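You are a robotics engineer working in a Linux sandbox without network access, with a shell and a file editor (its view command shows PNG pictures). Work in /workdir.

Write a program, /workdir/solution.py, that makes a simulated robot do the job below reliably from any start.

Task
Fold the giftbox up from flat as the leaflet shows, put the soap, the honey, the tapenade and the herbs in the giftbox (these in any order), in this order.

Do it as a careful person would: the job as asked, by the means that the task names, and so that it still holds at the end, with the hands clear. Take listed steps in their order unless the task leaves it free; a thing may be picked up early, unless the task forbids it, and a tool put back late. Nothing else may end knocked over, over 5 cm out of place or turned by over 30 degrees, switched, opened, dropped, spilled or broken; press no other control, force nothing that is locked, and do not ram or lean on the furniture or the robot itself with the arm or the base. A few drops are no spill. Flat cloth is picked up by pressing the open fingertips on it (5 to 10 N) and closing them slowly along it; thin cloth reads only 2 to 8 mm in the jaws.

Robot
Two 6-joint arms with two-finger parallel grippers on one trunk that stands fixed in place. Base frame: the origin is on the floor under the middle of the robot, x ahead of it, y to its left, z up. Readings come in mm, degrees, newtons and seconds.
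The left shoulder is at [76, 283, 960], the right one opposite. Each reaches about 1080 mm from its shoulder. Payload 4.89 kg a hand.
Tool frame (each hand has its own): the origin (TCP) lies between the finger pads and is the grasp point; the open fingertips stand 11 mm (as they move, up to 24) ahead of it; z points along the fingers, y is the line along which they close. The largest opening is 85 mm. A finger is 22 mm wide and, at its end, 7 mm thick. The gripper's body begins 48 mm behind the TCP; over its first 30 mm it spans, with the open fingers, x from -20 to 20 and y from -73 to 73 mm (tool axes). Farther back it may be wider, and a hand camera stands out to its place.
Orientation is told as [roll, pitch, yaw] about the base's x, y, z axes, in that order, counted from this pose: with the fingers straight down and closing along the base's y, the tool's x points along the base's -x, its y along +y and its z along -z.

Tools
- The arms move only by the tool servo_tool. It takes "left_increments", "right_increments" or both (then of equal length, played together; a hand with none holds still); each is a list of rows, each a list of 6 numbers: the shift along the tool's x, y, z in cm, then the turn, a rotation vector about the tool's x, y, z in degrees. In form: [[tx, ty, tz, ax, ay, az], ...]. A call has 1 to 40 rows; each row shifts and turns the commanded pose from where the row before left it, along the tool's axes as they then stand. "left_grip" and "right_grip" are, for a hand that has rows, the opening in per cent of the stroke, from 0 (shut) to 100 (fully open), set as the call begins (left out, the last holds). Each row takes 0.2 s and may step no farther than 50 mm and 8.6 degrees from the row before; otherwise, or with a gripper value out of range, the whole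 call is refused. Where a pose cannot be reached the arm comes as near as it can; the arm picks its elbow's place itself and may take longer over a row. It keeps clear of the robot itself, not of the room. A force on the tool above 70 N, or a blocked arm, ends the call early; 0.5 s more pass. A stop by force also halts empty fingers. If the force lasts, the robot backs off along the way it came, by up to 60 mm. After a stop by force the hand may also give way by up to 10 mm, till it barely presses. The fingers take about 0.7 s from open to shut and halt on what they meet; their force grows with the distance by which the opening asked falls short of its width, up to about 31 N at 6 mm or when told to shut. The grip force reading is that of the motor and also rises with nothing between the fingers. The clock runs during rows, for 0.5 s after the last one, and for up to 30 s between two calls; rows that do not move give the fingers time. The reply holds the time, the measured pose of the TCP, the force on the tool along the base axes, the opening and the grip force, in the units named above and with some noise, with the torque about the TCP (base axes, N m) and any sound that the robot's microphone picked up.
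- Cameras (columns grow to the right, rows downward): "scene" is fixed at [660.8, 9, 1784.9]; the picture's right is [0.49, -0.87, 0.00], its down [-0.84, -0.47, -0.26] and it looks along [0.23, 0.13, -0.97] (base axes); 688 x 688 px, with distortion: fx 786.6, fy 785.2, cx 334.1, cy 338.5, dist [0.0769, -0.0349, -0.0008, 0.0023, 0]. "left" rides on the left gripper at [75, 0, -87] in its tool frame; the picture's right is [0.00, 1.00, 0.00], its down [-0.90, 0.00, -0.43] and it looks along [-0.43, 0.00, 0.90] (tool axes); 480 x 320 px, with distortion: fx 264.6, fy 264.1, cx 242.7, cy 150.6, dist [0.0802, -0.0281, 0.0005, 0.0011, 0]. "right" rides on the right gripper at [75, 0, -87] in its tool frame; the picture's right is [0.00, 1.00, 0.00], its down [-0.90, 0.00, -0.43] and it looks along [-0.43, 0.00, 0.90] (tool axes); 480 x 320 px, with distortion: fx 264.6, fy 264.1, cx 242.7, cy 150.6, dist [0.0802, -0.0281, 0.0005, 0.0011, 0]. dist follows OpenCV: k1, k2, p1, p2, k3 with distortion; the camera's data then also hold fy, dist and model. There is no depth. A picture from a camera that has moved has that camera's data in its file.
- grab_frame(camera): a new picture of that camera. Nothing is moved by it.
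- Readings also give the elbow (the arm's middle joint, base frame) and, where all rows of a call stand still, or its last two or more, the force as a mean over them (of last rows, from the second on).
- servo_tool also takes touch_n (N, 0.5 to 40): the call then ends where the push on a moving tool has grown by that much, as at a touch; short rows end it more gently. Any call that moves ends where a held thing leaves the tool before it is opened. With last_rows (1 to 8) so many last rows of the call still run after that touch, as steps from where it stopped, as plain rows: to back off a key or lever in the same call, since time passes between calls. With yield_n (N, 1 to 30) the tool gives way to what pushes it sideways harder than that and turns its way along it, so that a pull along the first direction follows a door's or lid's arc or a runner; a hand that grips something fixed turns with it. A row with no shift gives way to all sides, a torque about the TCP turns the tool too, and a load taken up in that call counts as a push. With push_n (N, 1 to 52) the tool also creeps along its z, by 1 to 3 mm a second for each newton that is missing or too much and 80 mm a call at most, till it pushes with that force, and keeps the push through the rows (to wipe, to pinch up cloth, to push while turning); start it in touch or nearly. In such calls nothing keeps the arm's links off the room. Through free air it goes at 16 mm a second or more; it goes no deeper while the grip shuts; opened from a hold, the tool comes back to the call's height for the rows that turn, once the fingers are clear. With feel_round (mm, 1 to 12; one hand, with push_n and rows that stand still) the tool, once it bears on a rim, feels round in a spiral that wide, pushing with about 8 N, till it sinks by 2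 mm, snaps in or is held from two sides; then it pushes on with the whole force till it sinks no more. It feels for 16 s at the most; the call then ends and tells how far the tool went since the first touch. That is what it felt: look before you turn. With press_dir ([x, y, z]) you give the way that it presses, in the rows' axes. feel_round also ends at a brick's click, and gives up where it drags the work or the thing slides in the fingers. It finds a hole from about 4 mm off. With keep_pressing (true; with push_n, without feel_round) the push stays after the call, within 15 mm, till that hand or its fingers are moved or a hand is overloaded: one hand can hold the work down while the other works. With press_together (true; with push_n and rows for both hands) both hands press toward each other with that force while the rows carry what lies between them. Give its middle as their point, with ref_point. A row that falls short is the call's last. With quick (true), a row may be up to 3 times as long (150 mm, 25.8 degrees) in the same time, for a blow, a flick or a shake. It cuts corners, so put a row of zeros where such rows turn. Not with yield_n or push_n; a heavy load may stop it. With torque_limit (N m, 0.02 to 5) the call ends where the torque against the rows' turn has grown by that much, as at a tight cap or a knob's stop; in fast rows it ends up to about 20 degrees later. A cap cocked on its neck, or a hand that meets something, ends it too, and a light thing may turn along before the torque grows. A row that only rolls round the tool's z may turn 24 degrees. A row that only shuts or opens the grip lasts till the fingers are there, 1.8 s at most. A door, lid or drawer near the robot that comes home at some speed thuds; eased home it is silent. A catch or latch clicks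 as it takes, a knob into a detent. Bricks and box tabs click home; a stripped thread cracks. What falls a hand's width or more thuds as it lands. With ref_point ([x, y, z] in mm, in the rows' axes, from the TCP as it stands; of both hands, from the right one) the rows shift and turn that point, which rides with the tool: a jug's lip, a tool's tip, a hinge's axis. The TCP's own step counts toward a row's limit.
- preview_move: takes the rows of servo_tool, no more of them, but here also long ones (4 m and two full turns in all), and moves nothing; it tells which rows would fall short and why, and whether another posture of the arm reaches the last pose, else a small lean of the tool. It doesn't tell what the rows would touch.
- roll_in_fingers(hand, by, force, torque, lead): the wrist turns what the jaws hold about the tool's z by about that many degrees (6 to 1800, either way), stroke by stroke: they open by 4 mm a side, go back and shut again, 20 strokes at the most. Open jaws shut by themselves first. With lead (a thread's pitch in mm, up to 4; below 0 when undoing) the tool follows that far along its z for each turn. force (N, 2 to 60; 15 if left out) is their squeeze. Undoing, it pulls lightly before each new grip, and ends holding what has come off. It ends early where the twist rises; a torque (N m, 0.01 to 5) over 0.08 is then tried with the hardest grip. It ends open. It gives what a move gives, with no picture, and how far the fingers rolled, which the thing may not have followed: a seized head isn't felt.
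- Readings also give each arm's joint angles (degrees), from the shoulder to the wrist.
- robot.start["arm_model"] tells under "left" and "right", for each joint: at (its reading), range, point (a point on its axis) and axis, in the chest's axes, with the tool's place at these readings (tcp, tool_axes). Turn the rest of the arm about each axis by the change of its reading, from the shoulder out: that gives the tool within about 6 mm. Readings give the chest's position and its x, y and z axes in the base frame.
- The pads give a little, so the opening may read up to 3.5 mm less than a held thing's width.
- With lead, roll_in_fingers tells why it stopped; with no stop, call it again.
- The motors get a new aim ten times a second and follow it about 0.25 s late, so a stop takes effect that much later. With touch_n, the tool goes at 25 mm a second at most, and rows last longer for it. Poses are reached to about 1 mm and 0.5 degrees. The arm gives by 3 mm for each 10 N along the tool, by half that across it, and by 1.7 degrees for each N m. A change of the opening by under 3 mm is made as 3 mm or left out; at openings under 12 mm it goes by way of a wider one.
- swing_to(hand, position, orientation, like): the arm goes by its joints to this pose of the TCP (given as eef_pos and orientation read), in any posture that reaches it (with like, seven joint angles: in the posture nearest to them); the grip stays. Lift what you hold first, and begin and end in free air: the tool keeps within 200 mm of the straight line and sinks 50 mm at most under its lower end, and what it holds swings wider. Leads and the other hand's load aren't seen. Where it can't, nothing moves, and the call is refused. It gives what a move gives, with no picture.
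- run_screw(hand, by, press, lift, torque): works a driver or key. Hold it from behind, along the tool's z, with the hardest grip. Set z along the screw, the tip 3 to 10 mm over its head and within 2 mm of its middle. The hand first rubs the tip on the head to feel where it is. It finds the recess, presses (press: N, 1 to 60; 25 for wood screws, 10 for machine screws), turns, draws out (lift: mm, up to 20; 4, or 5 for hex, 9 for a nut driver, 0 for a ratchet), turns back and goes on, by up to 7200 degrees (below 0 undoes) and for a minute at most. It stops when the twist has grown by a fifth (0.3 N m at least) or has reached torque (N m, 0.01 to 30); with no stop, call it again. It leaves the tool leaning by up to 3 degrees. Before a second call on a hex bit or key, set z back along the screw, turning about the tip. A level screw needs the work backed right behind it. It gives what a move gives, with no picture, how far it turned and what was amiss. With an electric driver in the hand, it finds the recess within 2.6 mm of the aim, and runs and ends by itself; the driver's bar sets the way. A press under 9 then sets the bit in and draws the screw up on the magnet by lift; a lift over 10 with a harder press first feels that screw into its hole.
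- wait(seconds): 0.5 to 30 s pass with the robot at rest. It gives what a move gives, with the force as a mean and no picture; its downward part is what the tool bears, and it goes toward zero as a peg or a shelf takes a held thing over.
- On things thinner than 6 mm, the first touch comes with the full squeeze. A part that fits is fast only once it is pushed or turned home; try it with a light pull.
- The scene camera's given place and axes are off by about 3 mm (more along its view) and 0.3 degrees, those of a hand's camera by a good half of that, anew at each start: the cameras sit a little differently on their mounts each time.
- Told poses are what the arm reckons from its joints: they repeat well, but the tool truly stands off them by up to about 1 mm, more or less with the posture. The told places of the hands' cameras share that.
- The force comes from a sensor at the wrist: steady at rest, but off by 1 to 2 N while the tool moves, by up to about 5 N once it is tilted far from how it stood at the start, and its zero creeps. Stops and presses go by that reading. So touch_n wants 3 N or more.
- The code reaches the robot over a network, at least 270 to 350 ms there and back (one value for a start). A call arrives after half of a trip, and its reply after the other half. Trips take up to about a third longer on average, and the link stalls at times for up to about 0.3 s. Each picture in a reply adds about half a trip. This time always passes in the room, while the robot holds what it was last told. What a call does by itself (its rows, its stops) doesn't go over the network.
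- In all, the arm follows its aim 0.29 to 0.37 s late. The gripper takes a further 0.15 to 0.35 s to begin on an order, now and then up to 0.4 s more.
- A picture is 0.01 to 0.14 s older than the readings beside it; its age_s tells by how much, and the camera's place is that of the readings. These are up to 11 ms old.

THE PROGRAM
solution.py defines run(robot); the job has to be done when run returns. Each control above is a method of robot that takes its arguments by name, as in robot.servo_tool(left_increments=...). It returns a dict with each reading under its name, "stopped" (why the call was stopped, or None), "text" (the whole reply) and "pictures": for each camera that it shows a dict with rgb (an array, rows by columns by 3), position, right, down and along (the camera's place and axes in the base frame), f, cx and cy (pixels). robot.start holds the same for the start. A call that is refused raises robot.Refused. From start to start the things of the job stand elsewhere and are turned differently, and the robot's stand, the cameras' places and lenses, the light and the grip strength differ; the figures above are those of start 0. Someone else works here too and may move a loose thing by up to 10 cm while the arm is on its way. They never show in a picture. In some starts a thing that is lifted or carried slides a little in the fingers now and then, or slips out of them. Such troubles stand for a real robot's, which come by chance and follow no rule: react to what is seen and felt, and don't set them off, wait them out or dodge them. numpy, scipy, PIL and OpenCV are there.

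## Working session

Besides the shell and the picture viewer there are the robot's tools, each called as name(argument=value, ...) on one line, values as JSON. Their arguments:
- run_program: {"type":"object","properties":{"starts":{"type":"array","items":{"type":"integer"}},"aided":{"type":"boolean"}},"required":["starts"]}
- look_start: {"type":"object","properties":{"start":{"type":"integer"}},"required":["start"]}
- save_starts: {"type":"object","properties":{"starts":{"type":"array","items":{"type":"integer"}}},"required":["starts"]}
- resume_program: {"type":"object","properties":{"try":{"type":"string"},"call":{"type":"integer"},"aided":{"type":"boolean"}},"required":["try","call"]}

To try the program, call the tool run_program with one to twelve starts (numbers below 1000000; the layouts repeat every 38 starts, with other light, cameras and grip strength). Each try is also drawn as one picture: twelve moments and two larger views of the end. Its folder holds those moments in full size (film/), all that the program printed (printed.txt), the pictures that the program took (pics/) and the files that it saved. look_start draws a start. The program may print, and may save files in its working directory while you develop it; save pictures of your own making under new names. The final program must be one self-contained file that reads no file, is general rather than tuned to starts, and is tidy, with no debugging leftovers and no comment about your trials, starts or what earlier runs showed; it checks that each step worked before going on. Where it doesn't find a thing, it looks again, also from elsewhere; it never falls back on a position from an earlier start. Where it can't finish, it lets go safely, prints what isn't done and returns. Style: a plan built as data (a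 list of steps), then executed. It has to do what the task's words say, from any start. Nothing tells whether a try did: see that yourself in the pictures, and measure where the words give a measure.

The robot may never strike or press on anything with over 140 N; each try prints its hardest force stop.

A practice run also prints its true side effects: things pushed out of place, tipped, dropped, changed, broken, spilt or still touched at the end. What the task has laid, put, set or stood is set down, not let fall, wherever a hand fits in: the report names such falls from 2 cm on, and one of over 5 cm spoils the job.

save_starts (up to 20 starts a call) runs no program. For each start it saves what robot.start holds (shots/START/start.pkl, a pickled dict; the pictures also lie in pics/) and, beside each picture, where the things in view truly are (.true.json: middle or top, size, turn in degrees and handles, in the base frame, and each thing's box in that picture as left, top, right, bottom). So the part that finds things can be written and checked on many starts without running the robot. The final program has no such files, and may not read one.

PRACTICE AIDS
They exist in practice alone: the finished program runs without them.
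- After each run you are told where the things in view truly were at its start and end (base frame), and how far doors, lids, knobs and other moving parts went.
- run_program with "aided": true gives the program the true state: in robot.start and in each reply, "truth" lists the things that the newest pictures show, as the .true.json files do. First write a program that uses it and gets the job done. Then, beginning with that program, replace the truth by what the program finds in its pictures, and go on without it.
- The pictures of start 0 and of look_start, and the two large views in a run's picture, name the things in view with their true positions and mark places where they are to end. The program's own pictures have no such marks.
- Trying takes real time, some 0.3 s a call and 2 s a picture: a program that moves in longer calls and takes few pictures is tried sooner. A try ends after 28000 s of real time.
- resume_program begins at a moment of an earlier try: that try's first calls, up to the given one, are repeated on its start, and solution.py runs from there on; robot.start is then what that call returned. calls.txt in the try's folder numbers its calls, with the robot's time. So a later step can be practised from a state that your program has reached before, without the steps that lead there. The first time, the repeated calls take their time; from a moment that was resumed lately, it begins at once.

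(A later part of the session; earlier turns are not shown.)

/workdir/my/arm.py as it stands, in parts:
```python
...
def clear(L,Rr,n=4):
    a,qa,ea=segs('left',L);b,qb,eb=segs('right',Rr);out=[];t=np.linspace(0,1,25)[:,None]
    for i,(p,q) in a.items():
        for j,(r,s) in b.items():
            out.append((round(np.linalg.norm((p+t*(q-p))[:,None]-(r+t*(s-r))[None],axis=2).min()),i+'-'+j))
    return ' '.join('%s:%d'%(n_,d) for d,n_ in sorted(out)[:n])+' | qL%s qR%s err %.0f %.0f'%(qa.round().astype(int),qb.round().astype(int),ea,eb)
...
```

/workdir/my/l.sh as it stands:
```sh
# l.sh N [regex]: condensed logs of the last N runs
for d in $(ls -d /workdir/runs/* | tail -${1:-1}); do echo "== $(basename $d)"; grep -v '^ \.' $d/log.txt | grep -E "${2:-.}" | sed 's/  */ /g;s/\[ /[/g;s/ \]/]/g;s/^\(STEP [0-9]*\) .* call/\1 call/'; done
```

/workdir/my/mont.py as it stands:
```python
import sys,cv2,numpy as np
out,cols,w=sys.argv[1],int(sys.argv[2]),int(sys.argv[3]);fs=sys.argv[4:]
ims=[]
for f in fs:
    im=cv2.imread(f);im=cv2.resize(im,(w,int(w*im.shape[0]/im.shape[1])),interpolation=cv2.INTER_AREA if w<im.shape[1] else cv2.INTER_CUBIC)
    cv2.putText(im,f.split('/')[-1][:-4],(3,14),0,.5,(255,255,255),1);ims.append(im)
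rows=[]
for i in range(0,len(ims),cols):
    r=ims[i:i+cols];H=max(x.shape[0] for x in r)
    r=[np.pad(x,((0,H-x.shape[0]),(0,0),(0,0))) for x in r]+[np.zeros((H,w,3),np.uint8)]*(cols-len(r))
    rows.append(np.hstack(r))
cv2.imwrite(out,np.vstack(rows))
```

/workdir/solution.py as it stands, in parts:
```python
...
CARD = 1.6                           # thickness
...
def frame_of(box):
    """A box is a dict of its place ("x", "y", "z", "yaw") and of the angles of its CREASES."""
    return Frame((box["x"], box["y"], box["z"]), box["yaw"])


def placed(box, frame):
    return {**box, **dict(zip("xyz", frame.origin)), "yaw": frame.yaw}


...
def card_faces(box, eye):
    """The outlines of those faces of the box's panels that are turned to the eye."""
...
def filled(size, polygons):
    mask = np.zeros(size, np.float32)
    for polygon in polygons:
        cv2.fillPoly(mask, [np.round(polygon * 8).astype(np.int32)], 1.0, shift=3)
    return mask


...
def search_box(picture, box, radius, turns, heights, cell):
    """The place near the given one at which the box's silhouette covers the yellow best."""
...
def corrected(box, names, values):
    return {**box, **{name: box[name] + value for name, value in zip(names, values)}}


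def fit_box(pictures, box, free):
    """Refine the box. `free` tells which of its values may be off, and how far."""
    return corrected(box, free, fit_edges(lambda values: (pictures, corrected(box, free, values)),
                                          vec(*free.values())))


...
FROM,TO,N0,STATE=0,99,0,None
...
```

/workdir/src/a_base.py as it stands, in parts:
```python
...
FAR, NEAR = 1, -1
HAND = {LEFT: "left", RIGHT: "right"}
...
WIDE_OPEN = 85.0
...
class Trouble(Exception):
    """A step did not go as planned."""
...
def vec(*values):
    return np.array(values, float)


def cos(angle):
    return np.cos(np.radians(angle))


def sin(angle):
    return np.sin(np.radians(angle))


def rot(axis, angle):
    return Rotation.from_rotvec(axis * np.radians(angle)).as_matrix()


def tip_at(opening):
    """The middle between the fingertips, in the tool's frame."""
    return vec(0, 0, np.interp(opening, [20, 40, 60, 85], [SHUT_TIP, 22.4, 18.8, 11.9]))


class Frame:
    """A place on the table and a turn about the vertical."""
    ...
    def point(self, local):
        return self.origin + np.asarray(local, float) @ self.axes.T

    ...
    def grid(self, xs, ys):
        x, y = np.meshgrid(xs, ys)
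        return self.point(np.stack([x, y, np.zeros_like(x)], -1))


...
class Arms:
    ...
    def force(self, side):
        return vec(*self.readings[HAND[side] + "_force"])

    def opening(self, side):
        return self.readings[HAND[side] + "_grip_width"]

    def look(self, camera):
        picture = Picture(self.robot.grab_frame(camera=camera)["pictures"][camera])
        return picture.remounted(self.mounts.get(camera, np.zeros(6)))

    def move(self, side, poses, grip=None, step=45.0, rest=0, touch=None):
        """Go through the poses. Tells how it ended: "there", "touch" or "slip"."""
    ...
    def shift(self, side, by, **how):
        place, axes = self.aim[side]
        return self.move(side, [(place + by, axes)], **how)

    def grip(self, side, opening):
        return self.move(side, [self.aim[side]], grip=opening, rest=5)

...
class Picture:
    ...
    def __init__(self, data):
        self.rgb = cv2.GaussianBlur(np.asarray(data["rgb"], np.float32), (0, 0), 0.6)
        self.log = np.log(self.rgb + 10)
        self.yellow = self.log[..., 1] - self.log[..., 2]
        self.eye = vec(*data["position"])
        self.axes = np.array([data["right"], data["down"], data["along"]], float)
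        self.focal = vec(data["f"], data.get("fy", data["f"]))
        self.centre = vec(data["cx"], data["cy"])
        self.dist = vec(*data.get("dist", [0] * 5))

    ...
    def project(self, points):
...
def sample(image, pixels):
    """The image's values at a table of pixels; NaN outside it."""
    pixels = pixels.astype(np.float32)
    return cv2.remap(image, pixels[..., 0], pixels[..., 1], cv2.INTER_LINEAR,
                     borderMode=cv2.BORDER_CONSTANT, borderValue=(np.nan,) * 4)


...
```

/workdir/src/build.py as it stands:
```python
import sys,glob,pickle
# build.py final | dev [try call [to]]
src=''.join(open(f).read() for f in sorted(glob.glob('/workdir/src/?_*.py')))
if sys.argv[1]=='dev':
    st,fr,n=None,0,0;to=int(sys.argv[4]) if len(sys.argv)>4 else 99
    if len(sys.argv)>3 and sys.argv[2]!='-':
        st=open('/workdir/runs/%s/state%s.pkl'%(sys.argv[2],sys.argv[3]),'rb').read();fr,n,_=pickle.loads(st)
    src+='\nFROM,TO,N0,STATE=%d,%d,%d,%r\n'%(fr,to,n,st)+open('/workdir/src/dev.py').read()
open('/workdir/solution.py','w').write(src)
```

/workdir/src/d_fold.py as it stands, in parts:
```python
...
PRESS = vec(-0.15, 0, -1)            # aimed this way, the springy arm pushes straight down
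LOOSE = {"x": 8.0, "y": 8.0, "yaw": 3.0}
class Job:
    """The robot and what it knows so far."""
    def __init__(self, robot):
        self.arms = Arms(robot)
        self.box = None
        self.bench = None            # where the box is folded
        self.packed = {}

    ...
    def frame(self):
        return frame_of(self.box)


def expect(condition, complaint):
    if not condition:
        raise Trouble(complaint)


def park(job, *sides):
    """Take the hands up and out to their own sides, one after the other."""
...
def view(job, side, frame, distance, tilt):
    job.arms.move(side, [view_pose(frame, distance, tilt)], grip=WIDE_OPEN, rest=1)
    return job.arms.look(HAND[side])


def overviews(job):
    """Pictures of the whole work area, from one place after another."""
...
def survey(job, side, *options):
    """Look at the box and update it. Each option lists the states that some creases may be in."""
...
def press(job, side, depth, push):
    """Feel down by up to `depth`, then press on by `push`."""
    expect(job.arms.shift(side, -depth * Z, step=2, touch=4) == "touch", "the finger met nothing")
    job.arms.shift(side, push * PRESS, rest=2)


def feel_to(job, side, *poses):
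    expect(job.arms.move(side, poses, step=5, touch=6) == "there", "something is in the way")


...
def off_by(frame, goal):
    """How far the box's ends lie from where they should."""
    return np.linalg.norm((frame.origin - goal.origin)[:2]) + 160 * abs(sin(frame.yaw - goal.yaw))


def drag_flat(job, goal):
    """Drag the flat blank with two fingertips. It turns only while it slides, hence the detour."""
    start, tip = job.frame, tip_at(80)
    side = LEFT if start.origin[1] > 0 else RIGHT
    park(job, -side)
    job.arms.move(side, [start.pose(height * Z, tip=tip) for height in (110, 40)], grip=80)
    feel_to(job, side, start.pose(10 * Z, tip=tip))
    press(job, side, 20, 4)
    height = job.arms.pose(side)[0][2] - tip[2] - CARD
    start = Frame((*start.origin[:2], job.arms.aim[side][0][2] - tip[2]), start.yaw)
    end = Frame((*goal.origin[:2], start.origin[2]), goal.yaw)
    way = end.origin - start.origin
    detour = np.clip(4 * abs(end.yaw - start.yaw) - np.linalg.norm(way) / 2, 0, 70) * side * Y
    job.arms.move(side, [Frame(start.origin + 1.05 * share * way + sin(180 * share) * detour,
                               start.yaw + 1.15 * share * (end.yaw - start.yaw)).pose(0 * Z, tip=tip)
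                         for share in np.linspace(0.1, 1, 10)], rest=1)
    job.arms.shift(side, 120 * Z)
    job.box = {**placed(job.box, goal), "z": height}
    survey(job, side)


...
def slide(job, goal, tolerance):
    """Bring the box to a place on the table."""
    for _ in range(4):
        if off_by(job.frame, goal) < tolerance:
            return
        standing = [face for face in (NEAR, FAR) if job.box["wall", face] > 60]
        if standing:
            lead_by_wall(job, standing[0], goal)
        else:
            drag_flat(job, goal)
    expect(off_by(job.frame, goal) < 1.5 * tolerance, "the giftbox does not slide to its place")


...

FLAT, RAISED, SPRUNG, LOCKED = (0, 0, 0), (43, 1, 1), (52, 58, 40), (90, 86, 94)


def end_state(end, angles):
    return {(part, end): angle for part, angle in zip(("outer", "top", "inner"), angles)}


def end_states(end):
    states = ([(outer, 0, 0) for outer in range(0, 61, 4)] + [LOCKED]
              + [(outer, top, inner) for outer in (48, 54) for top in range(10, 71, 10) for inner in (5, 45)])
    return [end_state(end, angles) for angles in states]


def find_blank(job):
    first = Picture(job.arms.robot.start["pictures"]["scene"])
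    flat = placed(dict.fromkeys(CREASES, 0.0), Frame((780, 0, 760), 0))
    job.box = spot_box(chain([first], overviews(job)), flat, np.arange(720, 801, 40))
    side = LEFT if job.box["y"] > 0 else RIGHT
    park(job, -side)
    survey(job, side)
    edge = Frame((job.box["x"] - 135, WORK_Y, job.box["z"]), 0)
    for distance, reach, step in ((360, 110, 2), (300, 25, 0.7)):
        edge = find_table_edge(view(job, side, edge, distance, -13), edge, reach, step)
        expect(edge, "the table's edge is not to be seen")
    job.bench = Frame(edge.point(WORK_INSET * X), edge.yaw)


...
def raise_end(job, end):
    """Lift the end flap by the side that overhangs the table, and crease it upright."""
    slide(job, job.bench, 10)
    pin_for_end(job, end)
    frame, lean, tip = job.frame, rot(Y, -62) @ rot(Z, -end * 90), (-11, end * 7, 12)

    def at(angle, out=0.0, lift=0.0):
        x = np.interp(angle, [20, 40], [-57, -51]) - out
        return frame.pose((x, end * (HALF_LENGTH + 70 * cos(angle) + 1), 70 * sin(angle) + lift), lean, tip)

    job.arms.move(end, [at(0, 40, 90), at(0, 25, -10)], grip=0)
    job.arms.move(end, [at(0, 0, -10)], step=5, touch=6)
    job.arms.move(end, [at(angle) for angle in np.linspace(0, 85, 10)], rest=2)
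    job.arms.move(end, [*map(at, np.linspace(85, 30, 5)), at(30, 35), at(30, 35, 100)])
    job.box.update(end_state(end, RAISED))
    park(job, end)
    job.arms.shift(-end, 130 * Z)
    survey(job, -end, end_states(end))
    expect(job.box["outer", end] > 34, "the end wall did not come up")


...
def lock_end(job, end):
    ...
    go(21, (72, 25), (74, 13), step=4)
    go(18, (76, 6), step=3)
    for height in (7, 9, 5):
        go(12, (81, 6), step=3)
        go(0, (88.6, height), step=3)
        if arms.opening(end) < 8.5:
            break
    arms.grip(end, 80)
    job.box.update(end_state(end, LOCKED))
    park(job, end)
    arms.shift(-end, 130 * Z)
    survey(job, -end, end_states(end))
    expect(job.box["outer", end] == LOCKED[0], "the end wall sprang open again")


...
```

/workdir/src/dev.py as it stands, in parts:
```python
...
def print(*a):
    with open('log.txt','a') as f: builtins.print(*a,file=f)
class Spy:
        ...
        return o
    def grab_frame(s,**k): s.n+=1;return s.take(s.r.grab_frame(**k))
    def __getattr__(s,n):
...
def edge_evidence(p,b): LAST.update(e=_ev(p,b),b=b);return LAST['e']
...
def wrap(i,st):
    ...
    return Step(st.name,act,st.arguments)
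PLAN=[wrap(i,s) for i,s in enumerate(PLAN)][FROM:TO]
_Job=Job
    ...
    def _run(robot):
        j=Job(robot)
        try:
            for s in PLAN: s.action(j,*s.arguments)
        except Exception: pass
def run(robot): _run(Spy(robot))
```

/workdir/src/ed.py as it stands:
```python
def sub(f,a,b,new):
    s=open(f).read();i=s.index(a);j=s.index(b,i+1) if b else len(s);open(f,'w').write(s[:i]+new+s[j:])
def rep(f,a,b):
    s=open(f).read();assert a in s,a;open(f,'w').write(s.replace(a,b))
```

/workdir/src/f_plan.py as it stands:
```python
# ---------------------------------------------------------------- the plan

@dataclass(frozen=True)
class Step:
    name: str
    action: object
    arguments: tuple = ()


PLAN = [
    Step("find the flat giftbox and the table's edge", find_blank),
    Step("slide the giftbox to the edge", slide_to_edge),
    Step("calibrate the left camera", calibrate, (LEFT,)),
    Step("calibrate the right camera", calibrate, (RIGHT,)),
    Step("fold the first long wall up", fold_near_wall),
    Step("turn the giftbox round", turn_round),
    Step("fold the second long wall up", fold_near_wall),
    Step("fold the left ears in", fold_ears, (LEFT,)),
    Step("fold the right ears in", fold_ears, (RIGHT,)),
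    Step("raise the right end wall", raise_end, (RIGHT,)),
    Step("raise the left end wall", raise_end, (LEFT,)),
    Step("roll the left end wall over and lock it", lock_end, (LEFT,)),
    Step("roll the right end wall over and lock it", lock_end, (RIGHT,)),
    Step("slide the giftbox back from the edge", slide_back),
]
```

View /workdir/my/v.jpg

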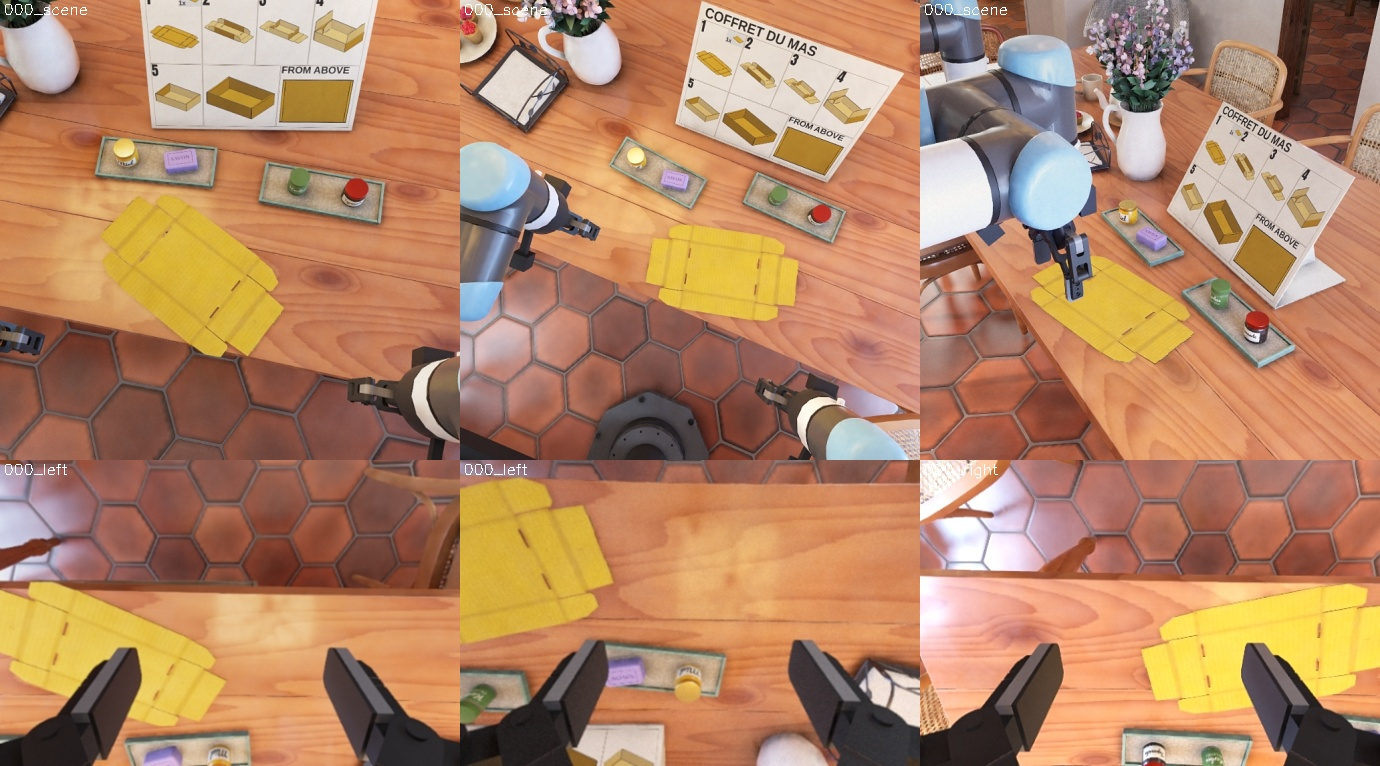

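```bash
cd /workdir/src && cat > c_goods.py <<'E'
# ---------------------------------------------------------------- the goods and how they are seen

TRAY_FLOOR = 8.0
RING = np.array([(cos(angle), sin(angle)) for angle in range(0, 360, 15)])
BAR = vec((-1, -1), (1, -1), (1, 1), (-1, 1)) * (40 / 65, 1)


@dataclass(frozen=True, eq=False)
class Good:
    name: str
    width: float                     # between the fingers
    height: float
    section: np.ndarray              # its outline from above, in half widths
    bands: tuple                     # from the foot up: bottom, top, and whether it has the colour
    colour: object                   # from a picture's red and yellow: 1 on its colour, 0 elsewhere
    spot: tuple                      # its place in the box


SOAP = Good("soap", 65, 26, BAR, ((0, 26, 1),),
            lambda red, yellow: 0.3 - 4 * yellow, (31, 26))
HONEY = Good("honey", 44, 46, RING, ((0, 6, 1), (6, 26, 0), (26, 46, 1)),
             lambda red, yellow: np.minimum(5 * (yellow - red) - 0.5, 10 * red + 0.5), (27, -44))
TAPENADE = Good("tapenade", 44, 46, RING, ((0, 35, 0), (35, 46, 1)),
                lambda red, yellow: 3 * red - 1.8, (-25, -44))
HERBS = Good("herbs", 39, 50, RING, ((0, 50, 1),),
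             lambda red, yellow: np.minimum(0.4 - 6 * red, 5 * yellow - 0.6), (-26, 36))
GOODS = (SOAP, HONEY, TAPENADE, HERBS)


def colour_map(picture, good):
    return np.clip(good.colour(picture.red, picture.yellow), 0, 1).astype(np.float32)


def solids(good, lie):
    """The corners of a good's bands. Its lie is a dict of "x", "y", "z" (what it rests on), "yaw", "tip"."""
    outline = np.c_[good.section * good.width / 2, np.full(len(good.section), -good.height / 2)]
    axes = rot(Z, lie["yaw"]) @ rot(Y, lie["tip"])
    corners = np.array([np.vstack([outline + bottom * Z, outline + top * Z]) @ axes.T
                        for bottom, top, _ in good.bands])
    return corners + vec(lie["x"], lie["y"], lie["z"] - corners[..., 2].min())


def matcher(pictures, good, near):
    """A function that tells, from 0 to 1, how well a lie near the given one explains the colours."""
    windows = []
    for picture in pictures:
        middle = frame_of(near).point(good.height / 2 * Z)
        pitch = 1.2 * picture.focal[0] / np.linalg.norm(middle - picture.eye)
        corner = picture.project(middle) - 48 * pitch
        pixels = corner + pitch * np.stack(np.meshgrid(np.arange(96), np.arange(96)), -1)
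        windows.append((picture, corner, pitch, np.nan_to_num(sample(colour_map(picture, good), pixels))))

    def match(lie):
        shared = total = 0.0
        bands = list(zip(solids(good, lie), good.bands))
        for picture, corner, pitch, seen in windows:
            drawn = np.zeros((192, 192), np.float32)
            for corners, band in sorted(bands, key=lambda each: -np.linalg.norm(each[0].mean(0) - picture.eye)):
                hull = cv2.convexHull(np.int32(16 * (picture.project(corners) - corner) / pitch + 4.5))
                cv2.fillConvexPoly(drawn, hull, float(band[2]), shift=3)
            drawn = cv2.resize(drawn, seen.shape, interpolation=cv2.INTER_AREA)
            shared, total = shared + 2 * np.sum(drawn * seen), total + np.sum(drawn ** 2 + seen ** 2)
        return shared / (total + 1)

    return match


def climb(match, lie, steps):
    """The best lie near the given one, by steps that halve."""
    best = match(lie)
    for size in (8, 4, 2, 1, 0.5):
        for _ in range(8):
            trials = [corrected(lie, step, sign * size * vec(*step.values())) for step in steps for sign in (1, -1)]
            scores = [match(trial) for trial in trials]
            if max(scores) <= best:
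                break
            best, lie = max(scores), trials[np.argmax(scores)]
    return {**lie, "match": best}


def fit_good(pictures, good, near):
    """The good's lie. It is taken for fallen over only where that explains the pictures clearly better."""
    match = matcher(pictures, good, near)
    steps = [{"x": 1}, {"y": 1}]
    if len(pictures) > 1:
        sight = frame_of(near).origin - np.mean([picture.eye for picture in pictures], 0)
        steps.append(dict(zip("xyz", sight / sight[2])))
    turning = [*steps, {"yaw": 2}]
    if good.section is RING:
        fits = [climb(match, {**near, "yaw": 0, "tip": 0}, steps)]
    else:
        fits = [climb(match, {**near, "yaw": near["yaw"] + turn, "tip": 0}, turning) for turn in (0, 90)]
    if max(fit["match"] for fit in fits) < 0.88:
        fits += [climb(match, {**near, "yaw": yaw, "tip": 90}, turning) for yaw in range(-180, 180, 60)]
    return max(fits, key=lambda fit: fit["match"] - 0.04 * bool(fit["tip"]))


def search_good(picture, good, bench, box):
    """The best lie for the good on the table, as far as this picture shows it."""
    xs, ys = np.arange(-30, 420, 4.0), np.arange(-500, 500, 4.0)
    level = Frame(bench.point((TRAY_FLOOR + 0.8 * good.height) * Z), bench.yaw)
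    colour = colour_map(picture, good)
    if good is HONEY:
        card = filled(colour.shape, [picture.project(face) for face in card_faces(box, picture.eye)])
        colour *= 1 - cv2.dilate(card, np.ones((5, 5), np.uint8))
    top = np.nan_to_num(sample(colour, picture.project(level.grid(xs, ys))))
    blobs = cv2.GaussianBlur(top, (0, 0), 3) - cv2.GaussianBlur(top, (0, 0), 10)
    fits = [{"match": 0.0}]
    for _ in range(3):
        _, strength, _, (column, row) = cv2.minMaxLoc(blobs)
        if strength > 0.15:
            cv2.circle(blobs, (column, row), 14, 0.0, -1)
            place = Frame(bench.point((xs[column], ys[row], TRAY_FLOOR)), 0)
            fits.append(fit_good([picture], good, placed({}, place)))
    return max(fits, key=lambda fit: fit["match"])


E
cat > e_pack.py <<'E'
# ---------------------------------------------------------------- packing

ARM_AXIS = vec(60, 420)              # the left arm swings about a vertical through this point
CARRY_HEIGHT = 72.0                  # of a good's foot over the table


@dataclass(frozen=True)
class Hold:
    """How a good sits in a hand: the TCP's pose in a frame at the good's foot."""
    good: Good
    side: int
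    height: float
    lean: np.ndarray
    width: float

    def pose(self, foot, lift=0.0):
        return foot.pose((self.height + lift) * Z, self.lean, tip_at(self.width) - 12 * Z)


def reach_tilt(side, place):
    """How far the hand has to lean back to reach a place."""
    distance = np.linalg.norm(place[:2] - ARM_AXIS * (1, side))
    return np.interp(distance, [890, 1000, 1045, 1075], [0, 27, 45, 60])


def spot_good(job, good):
    """Look over the table, from one place after another, until the good is seen."""
    def pictures():
        for ahead, tilt in ((300, 22), (110, 5)):
            for side in (LEFT, RIGHT) if good in (SOAP, HONEY) else (RIGHT, LEFT):
                park(job, -side)
                yield view(job, side, Frame(job.bench.point((ahead, side * 170, 0)), 0), 380, tilt)
        yield from overviews(job)

    for picture in pictures():
        lie = search_good(picture, good, job.bench, job.box)
        if lie["match"] > 0.7:
            return lie
    raise Trouble(f"the {good.name} is not to be seen")


def watch_box(job, side):
    """Look at the box from one side, clear of the other hand. Tells whether it is where it was."""
    before = job.frame
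    lean = rot(Y, -reach_tilt(side, before.origin)) @ rot(X, -side * 25)
    job.arms.move(side, [Frame(before.origin, 0).pose((-40, side * 270, 220), lean)], grip=WIDE_OPEN, rest=1)
    picture = job.arms.look(HAND[side])
    box = fit_box([picture], job.box, LOOSE)
    if edge_evidence([picture], box).mean() > 0.6 and off_by(frame_of(box), before) < 8:
        return True
    box = fit_box([picture], search_box(picture, box, 130, np.arange(-36, 37, 3), [box["z"]], 3), LOOSE)
    expect(edge_evidence([picture], box).mean() > 0.6, "the giftbox is not where it was")
    job.box = box
    return False


def take(job, good):
    """Find a good, measure it from close by, and lift it."""
    arms, lie = job.arms, spot_good(job, good)
    side = LEFT if lie["y"] > 0 else RIGHT
    tilt = reach_tilt(side, frame_of(lie).origin)
    park(job, -side)
    pictures = [view(job, side, Frame(frame_of(lie).origin + (0, side * aside, 25), 0), 230, tilt + more)
                for aside, more in ((70, 8), (-30, 24))]
    lie = fit_good(pictures, good, lie)
    expect(lie["match"] > 0.75 and -6 < lie["z"] - job.box["z"] < 18, f"the {good.name} is not where it was")
    foot = Frame(frame_of(lie).origin, (lie["yaw"] + 90) % 180 - 90)
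    tall = np.ptp(solids(good, lie)[..., 2])
    hold = Hold(good, side, max(tall - 16, 19), rot(Y, -tilt), good.width)
    place, axes = hold.pose(foot)
    arms.move(side, [(place - 55 * axes[:, 2], axes)], rest=1)
    expect(matcher([arms.look(HAND[side])], good, lie)(lie) > 0.7, f"the {good.name} has moved")
    feel_to(job, side, (place, axes))
    arms.grip(side, 0)
    expect(abs(arms.opening(side) - good.width) < 6, f"the fingers missed the {good.name}")
    job.hold = hold
    carry(job, hold.pose(foot, job.box["z"] + CARRY_HEIGHT - lie["z"]))


def carry(job, *poses, step=30.0, touch=None):
    hold = job.hold
    end = job.arms.move(hold.side, poses, step=step, touch=touch)
    if end == "slip" or job.arms.opening(hold.side) < hold.width - 10:
        job.hold = None
        raise Trouble(f"the {hold.good.name} slipped out")
    return end


def set_down(job, foot):
    """Lower the held good until it stands. Tells whether that is as deep as it should be."""
    hold = job.hold
    touched = carry(job, hold.pose(foot, -10), step=4, touch=4) == "touch"
    return touched and job.arms.pose(hold.side)[0][2] < hold.pose(foot, 20)[0][2]


def let_go(job):
    hold, job.hold = job.hold, None
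    job.arms.grip(hold.side, hold.width + 8)
    job.arms.shift(hold.side, 90 * Z, step=20)


def put(job):
    """Carry the held good to its place in the box, and set it down there."""
    hold = job.hold
    for _ in range(3):
        foot = Frame(job.frame.point((*hold.good.spot, CARD)), job.frame.yaw)
        carry(job, hold.pose(foot, CARRY_HEIGHT))
        if watch_box(job, -hold.side):
            expect(set_down(job, foot), f"the {hold.good.name} does not go down into the giftbox")
            let_go(job)
            return
    raise Trouble("the giftbox does not stay in its place")


def pack(job, good):
    if not job.hold:
        take(job, good)
    side = job.hold.side
    put(job)
    park(job, -side)
    survey(job, side)


E
python3 - <<'E'
from ed import *
rep('a_base.py','''        self.yellow = self.log''','''        self.red = self.log[..., 0] - self.log[..., 1]
        self.yellow = self.log''')
rep('d_fold.py','self.packed = {}','self.hold = None             # the good that a hand holds')
rep('d_fold.py','''    """Feel down by up to `depth`, then press on by `push`."""
    expect(job.arms.shift(side, -depth * Z, step=2, touch=4) == "touch", "the finger met nothing")
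    job.arms.shift(side, push * PRESS, rest=2)
''','''    """Feel down by up to `depth`, then press on by `push`. Tells the TCP's height at the touch."""
    expect(job.arms.shift(side, -depth * Z, step=2, touch=4) == "touch", "the finger met nothing")
    height = job.arms.pose(side)[0][2]
    job.arms.shift(side, push * PRESS, rest=2)
    return height
''')
rep('d_fold.py','''    press(job, side, 20, 4)
    height = job.arms.pose(side)[0][2] - tip[2] - CARD
''','''    height = press(job, side, 20, 4) - tip[2] - CARD
''')
rep('d_fold.py','''    for _ in range(4):
        if off_by''','''    for _ in range(6):
        if off_by''')
sub('d_fold.py','FLAT, RAISED','def end_state(','RAISED, LOCKED = (41, 1, 1), (90, 86, 94)\n\n\n')
sub('d_fold.py','def end_states','def find_blank','''def straight_states(end):
    return [end_state(end, (outer, 0, 0)) for outer in range(0, 61, 4)]


def bent_states(end):
    return [end_state(end, (outer, top, inner))
            for outer in (48, 54) for top in range(10, 71, 10) for inner in (5, 45)]


''')
rep('d_fold.py','''    survey(job, -end, end_states(end))
    expect(job.box["outer", end] > 34''','''    survey(job, -end, straight_states(end))
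    expect(job.box["outer", end] > 34''')
rep('d_fold.py','''    job.box.update(end_state(end, LOCKED))
''','''    job.box.update({**end_state(end, LOCKED), ("wall", NEAR): 86.0, ("wall", FAR): 86.0})
''')
rep('d_fold.py','survey(job, -end, end_states(end))','survey(job, -end, straight_states(end) + bent_states(end))')
rep('f_plan.py','''slide_back),
]
''','''slide_back),
    *(Step(f"put the {good.name} in the giftbox", pack, (good,)) for good in GOODS),
]


def back_off(job):
    """After trouble, take the hands clear. A held good stays in its hand, just above the others."""
    arms = job.arms
    for side in sorted(HAND, key=lambda each: arms.force(each)[2]):
        if job.hold and job.hold.side == side:
            foot = Frame((0, 0, job.box["z"]), 0)
            arms.shift(side, (job.hold.pose(foot, CARRY_HEIGHT)[0][2] - arms.aim[side][0][2]) * Z, step=20)
        else:
            if arms.opening(side) > 1:
                arms.grip(side, min(arms.opening(side) + 12, WIDE_OPEN))
            park(job, side)


def attempt(job, step):
    """Carry a step out, starting it afresh after trouble. Tells whether it worked."""
    for tried in range(TRIES):
        try:
            if tried:
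                back_off(job)
                if job.bench and not job.hold:
                    survey(job, LEFT if job.box["y"] > 0 else RIGHT)
            step.action(job, *step.arguments)
            return True
        except (Trouble, job.arms.robot.Refused) as trouble:
            print(f"Trouble when trying to {step.name}: {trouble}.")
    return False


def run(robot):
    job, left_to_do = Job(robot), list(PLAN)
    while left_to_do and attempt(job, left_to_do[0]):
        left_to_do.pop(0)
    attempt(job, Step("take the hands clear", back_off))
    print("Not done: " + "; ".join(step.name for step in left_to_do) if left_to_do else "Done.")
''')
rep('f_plan.py','@dataclass','TRIES = 4\n\n\n@dataclass')
# dev
rep('dev.py',"PLAN=[wrap(i,s) for i,s in enumerate(PLAN)][FROM:TO]","""_fit_good=fit_good
def fit_good(p,g,n):
    l=_fit_good(p,g,n);t=SPY[0].T.get(g.name)
    print('  FIT%d'%len(p),g.name,frame_of(l).origin,'yaw %.0f tip %d m %.2f'%(l['yaw'],l['tip'],l['match']),*(['ERR',frame_of(l).origin-(*t['centre'][:2],t['foot_top_z'][0]),t['yaw']%180-90,t['tilt']] if t else []))
    return l
PLAN=[wrap(i,s) for i,s in enumerate(PLAN)]
PLAN=PLAN[FROM:TO] if TO>0 else [s for i,s in enumerate(PLAN) if i>=FROM and not 3<i<13]
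SPY=[]""")
rep('dev.py',"def run(robot): _run(Spy(robot))","def run(robot): SPY.append(Spy(robot));_run(SPY[0])")
rep('dev.py',"s.n+=1;return s.take(s.r.grab_frame(**k))","""
        s.n+=1;o=s.take(s.r.grab_frame(**k));s.H[s.n]={n:t for n,t in s.T.items() if ' ' not in n};pickle.dump(s.H,open('truth.pkl','wb'));return o""")
rep('dev.py',"s.T={};","s.T={};s.H={};")
E
python3 build.py dev - - 0 && python3 -c "import ast;ast.parse(open('/workdir/solution.py').read())" && cd .. && python3 -c "import solution"; rm -f log.txt
```

```text
(no output)
```

run_program(starts=[2], aided=true)

```text
start 2: the program ran to its end; ended at 297 s after 154 calls; force stops 0; side effects: none; picture: runs/026_start2/film.png
truly, at the start (base frame, mm): giftbox middle [730.0, 195.0, 766.0], turned -118.0 degrees; soap middle [948.0, 257.0, 786.0], turned -71.0 degrees; giftbox inside top [734.0, 193.0, 767.0], turned -118.0 degrees; honey middle [940.0, 367.0, 796.0], turned -86.0 degrees; tapenade middle [936.0, -92.0, 796.0], turned -91.0 degrees; herbs middle [938.0, 18.0, 798.0], turned -91.0 degrees; giftbox left front ear middle [713.0, 335.0, 766.0], turned to 0.0 degrees (shut 90.0, open 0.0); giftbox right inner wall middle [654.0, 53.0, 766.0], turned to 0.0 degrees (shut 90.0, open 0.0); giftbox front wall middle [657.0, 234.0, 766.0], turned to 0.0 degrees (shut 90.0, open 0.0); giftbox right wall top middle [665.0, 74.0, 766.0], turned to 0.0 degrees (shut 90.0, open 0.0); giftbox right outer wall middle [677.0, 95.0, 766.0], turned to 0.0 degrees (shut 90.0, open 0.0); giftbox right front ear middle [604.0, 132.0, 766.0], turned to 0.0 degrees (shut 90.0, open 0.0); giftbox right back ear middle [748.0, 55.0, 766.0], turned to 0.0 degrees (shut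 90.0, open 0.0); giftbox left outer wall middle [784.0, 294.0, 766.0], turned to 0.0 degrees (shut 90.0, open 0.0); giftbox left wall top middle [796.0, 316.0, 766.0], turned to 0.0 degrees (shut 90.0, open 0.0); giftbox left inner wall middle [807.0, 337.0, 766.0], turned to 0.0 degrees (shut 90.0, open 0.0)
truly, at the end (base frame, mm): giftbox middle [686.0, 49.0, 766.0], turned -92.0 degrees; soap middle [716.0, 76.0, 780.0], turned -91.0 degrees; giftbox inside top [690.0, 49.0, 767.0], turned -92.0 degrees; honey middle [710.0, 4.0, 790.0], turned -87.0 degrees; tapenade middle [655.0, 6.0, 790.0], turned -93.0 degrees; herbs middle [656.0, 86.0, 792.0], turned -92.0 degrees; giftbox right inner wall middle [681.0, -112.0, 766.0], turned to 0.0 degrees (shut 90.0, open 0.0); giftbox left inner wall middle [691.0, 210.0, 766.0], turned to -0.0 degrees (shut 90.0, open 0.0); giftbox right wall top middle [682.0, -88.0, 766.0], turned to 0.0 degrees (shut 90.0, open 0.0); giftbox left front ear middle [608.0, 166.0, 766.0], turned to 0.0 degrees (shut 90.0, open 0.0); giftbox right front ear middle [601.0, -63.0, 766.0], turned to 0.1 degrees (shut 90.0, open 0.0); giftbox left wall top middle [690.0, 186.0, 766.0], turned to -0.0 degrees (shut 90.0, open 0.0); giftbox right outer wall middle [683.0, -64.0, 766.0], turned to 0.1 degrees (shut 90.0, open 0.0); giftbox left outer wall middle [690.0, 162.0, 766.0], turned to 0.1 degrees (shut 90.0, open 0.0); giftbox right back ear middle [764.0, -68.0, 766.0], turned to 0.2 degrees (shut 90.0, open 0.0); giftbox left back ear middle [771.0, 161.0, 766.0], turned to 0.1 degrees (shut 90.0, open 0.0)
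truly, parts that move: giftbox left front ear turns from 90 (shut) to 0 (open) degrees: 0 at the start, 0 to 0 on the way, 0 at the end; giftbox right inner wall turns from 90 (shut) to 0 (open) degrees: 0 at the start, 0 to 0 on the way, 0 at the end; giftbox front wall turns from 90 (shut) to 0 (open) degrees: 0 at the start, 0 to 0.1 on the way, 0.1 at the end; giftbox right wall top turns from 90 (shut) to 0 (open) degrees: 0 at the start, 0 to 0 on the way, 0 at the end; giftbox right outer wall turns from 90 (shut) to 0 (open) degrees: 0 at the start, 0 to 0.1 on the way, 0.1 at the end; giftbox right front ear turns from 90 (shut) to 0 (open) degrees: 0 at the start, 0 to 0.1 on the way, 0.1 at the end; giftbox right back ear turns from 90 (shut) to 0 (open) degrees: 0 at the start, 0 to 0.2 on the way, 0.2 at the end; giftbox left outer wall turns from 90 (shut) to 0 (open) degrees: 0 at the start, 0 to 0.1 on the way, 0.1 at the end
```

```bash
cd /workdir && sh my/l.sh 1; cat runs/026_start2/printed.txt; awk '/STEP 15/,/STEP 16/' runs/026_start2/log.txt | grep '^ \.'; ls runs/026_start2/pics | grep png | tr '\n' ' '
```

```text
== 026_start2
STEP 0 call 0 t 0
 SURVEYl q1.00 [729.5 194. 767.5] -28.1 ERR [-0.5 -1. 2.5] -0.1 
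 BENCH [628.7 49.3 767.5] -1.1199999999999914
STEP 1 call 9 t 13.2
 SURVEYl q1.00 [637.9 87.6 764.8] -11.5 ERR [0.9 -1.4 -0.2] 0.5 
 SURVEYl q1.00 [630. 53.9 764.5] -6.6 ERR [-0. -1.1 -0.5] 0.4 
STEP 2 call 33 t 55.9
 CALIB [-0.13 -2.05 3.78 0.01 -0. 0.] [628.8 54.3 764.5] -6.9 ERR [-1.2 -0.7 -0.5] 0.1 
STEP 3 call 41 t 72.4
 CALIB [0.27 -0.57 -0.49 0.01 -0.01 -0.01] [629.6 54.5 764.5] -6.7 ERR [-0.4 -0.5 -0.5] 0.3 
STEP 13 call 50 t 92.1
 SURVEYl q1.00 [685.3 47.9 765.] -1.6 ERR [-0.7 -1.1 0.] 0.4 
STEP 14 call 61 t 114.5
 FIT1 soap [945.3 255.3 775.5] yaw 17 tip 0 m 0.97 ERR [-2.7 -1.7 2.5] 19.0 0
 FIT1 soap [1092.3 556.1 775.5] yaw 116 tip 0 m 0.81 ERR [144.3 299.1 2.5] 19.0 0
 FIT1 soap [1080.3 97.1 775.5] yaw 75 tip 0 m 0.42 ERR [132.3 -159.9 2.5] 19.0 0
 FIT2 soap [949.2 256.6 768.5] yaw 19 tip 0 m 0.98 ERR [1.2 -0.4 -4.5] 19.0 0
 SURVEYl q1.00 [685.2 48.3 765.] -1.5 ERR [-0.8 -0.7 0.] 0.5 
STEP 15 call 83 t 155.9
 FIT1 honey [938.9 364.9 775.5] yaw 0 tip 0 m 0.88 ERR [-1.1 -2.1 2.5] 4.0 0
 FIT1 honey [823.7 303.6 775.5] yaw 0 tip 0 m 0.45 ERR [-116.3 -63.4 2.5] 4.0 0
 FIT2 honey [942.1 366.7 769.] yaw 0 tip 0 m 0.95 ERR [2.1 -0.3 -4.] 4.0 0
 SURVEYl q1.00 [685.2 48.3 765.] -1.6 ERR [-0.8 -0.7 0.] 0.4 
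STEP 16 call 105 t 198.6
 FIT1 tapenade [934.5 -92.7 775.5] yaw 0 tip 0 m 0.92 ERR [-1.5 -0.7 2.5] -1.0 0
 FIT2 tapenade [940. -92. 768.5] yaw 0 tip 0 m 0.94 ERR [4. -0. -4.5] -1.0 0
 SURVEYr q1.00 [686. 48.4 765.] -1.4 ERR [-0. -0.6 0.] 0.6 
STEP 17 call 128 t 242.6
 FIT1 herbs [938.1 16.8 775.5] yaw 0 tip 0 m 0.84 ERR [0.1 -1.2 2.5] -1.0 0
 FIT2 herbs [942.4 17.1 769.5] yaw 0 tip 0 m 0.86 ERR [4.4 -0.9 -3.5] -1.0 0
 SURVEYl q1.00 [685. 48. 765.] -1.6 ERR [-1. -1. 0.] 0.4 
Done.
 .84 l [ 815.1  214.5 1026.9] F [-1.   0.8  1. ] w 85.2 oF -0.2 
 .86 l [940.8 436.  940.4] F [-0.2  0.2  0.7] w 85.2 oF -0.2 
 .88 l [902.6 336.2 935.9] F [-0.7  0.7  1.4] w 85.2 oF -0.2 
 .90 l [940.2 368.5 864.1] F [-0.4  0.7  0.5] w 85.2 oF -0.2 
 .92 l [940.4 368.  809.5] F [-0.4  0.3  0.7] w 85.2 oF -0.4 
 .93 l [940.4 367.9 809.9] F [-0.1  0.3  0.7] w 44.0 oF -0.2 
 .94 l [940.3 367.8 877.4] F [-0.4  0.  -0.5] w 44.0 oF -0.3 
 .95 l [711.    4.4 878.3] F [-0.6  0.5 -0.9] w 44.0 oF -0.3 
 .96 r [ 645.7 -231.1 1007.4] F [0.4 0.5 0. ] w 85.2 oF -0.3 
 .98 l [710.5   4.2 803.7] F [0.  0.6 0.5] w 44.0 oF 0.0 touch
 .99 l [710.5   4.2 803.7] F [-0.6  0.7  0.9] w 52.7 oF 0.1 
 .100 l [710.2   4.4 893.5] F [0.  0.3 0.6] w 52.7 oF 0.3 
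 .101 r [ 581.  -299.5 1000.9] F [ 0.2  0.7 -0.1] w 85.2 oF 0.8 
 .102 l [ 610.6  -26.1 1028.6] F [-0.2  0.3  1.1] w 85.2 oF -0.1 
 .104 l [ 704.3  124.6 1038.2] F [ 0.3 -0.2  0.2] w 85.2 oF 0.4 
000_left.png 000_right.png 000_scene.png 003_left.png 006_left.png 009_left.png 011_left.png 022_left.png 024_left.png 027_left.png 029_left.png 040_left.png 042_left.png 045_left.png 047_left.png 050_left.png 052_left.png 056_right.png 059_right.png 061_right.png 064_right.png 076_left.png 078_left.png 080_left.png 083_left.png 085_left.png 087_left.png 095_right.png 103_left.png 105_left.png 107_left.png 110_left.png 112_left.png 114_left.png 122_right.png 129_left.png 131_left.png 135_right.png 137_right.png 139_right.png 141_right.png 148_left.png 155_right.png 157_right.png 160_right.png 163_left.png 165_left.png 168_left.png 174_right.png 181_left.png 183_left.png 
```

```bash
cd /workdir/runs/026_start2/pics && python3 ../../../my/mont.py /workdir/my/v.jpg 3 480 107_left.png 110_left.png 114_left.png 139_right.png 141_right.png 168_left.png 174_right.png 181_left.png 183_left.png
```

```text
(no output)
```

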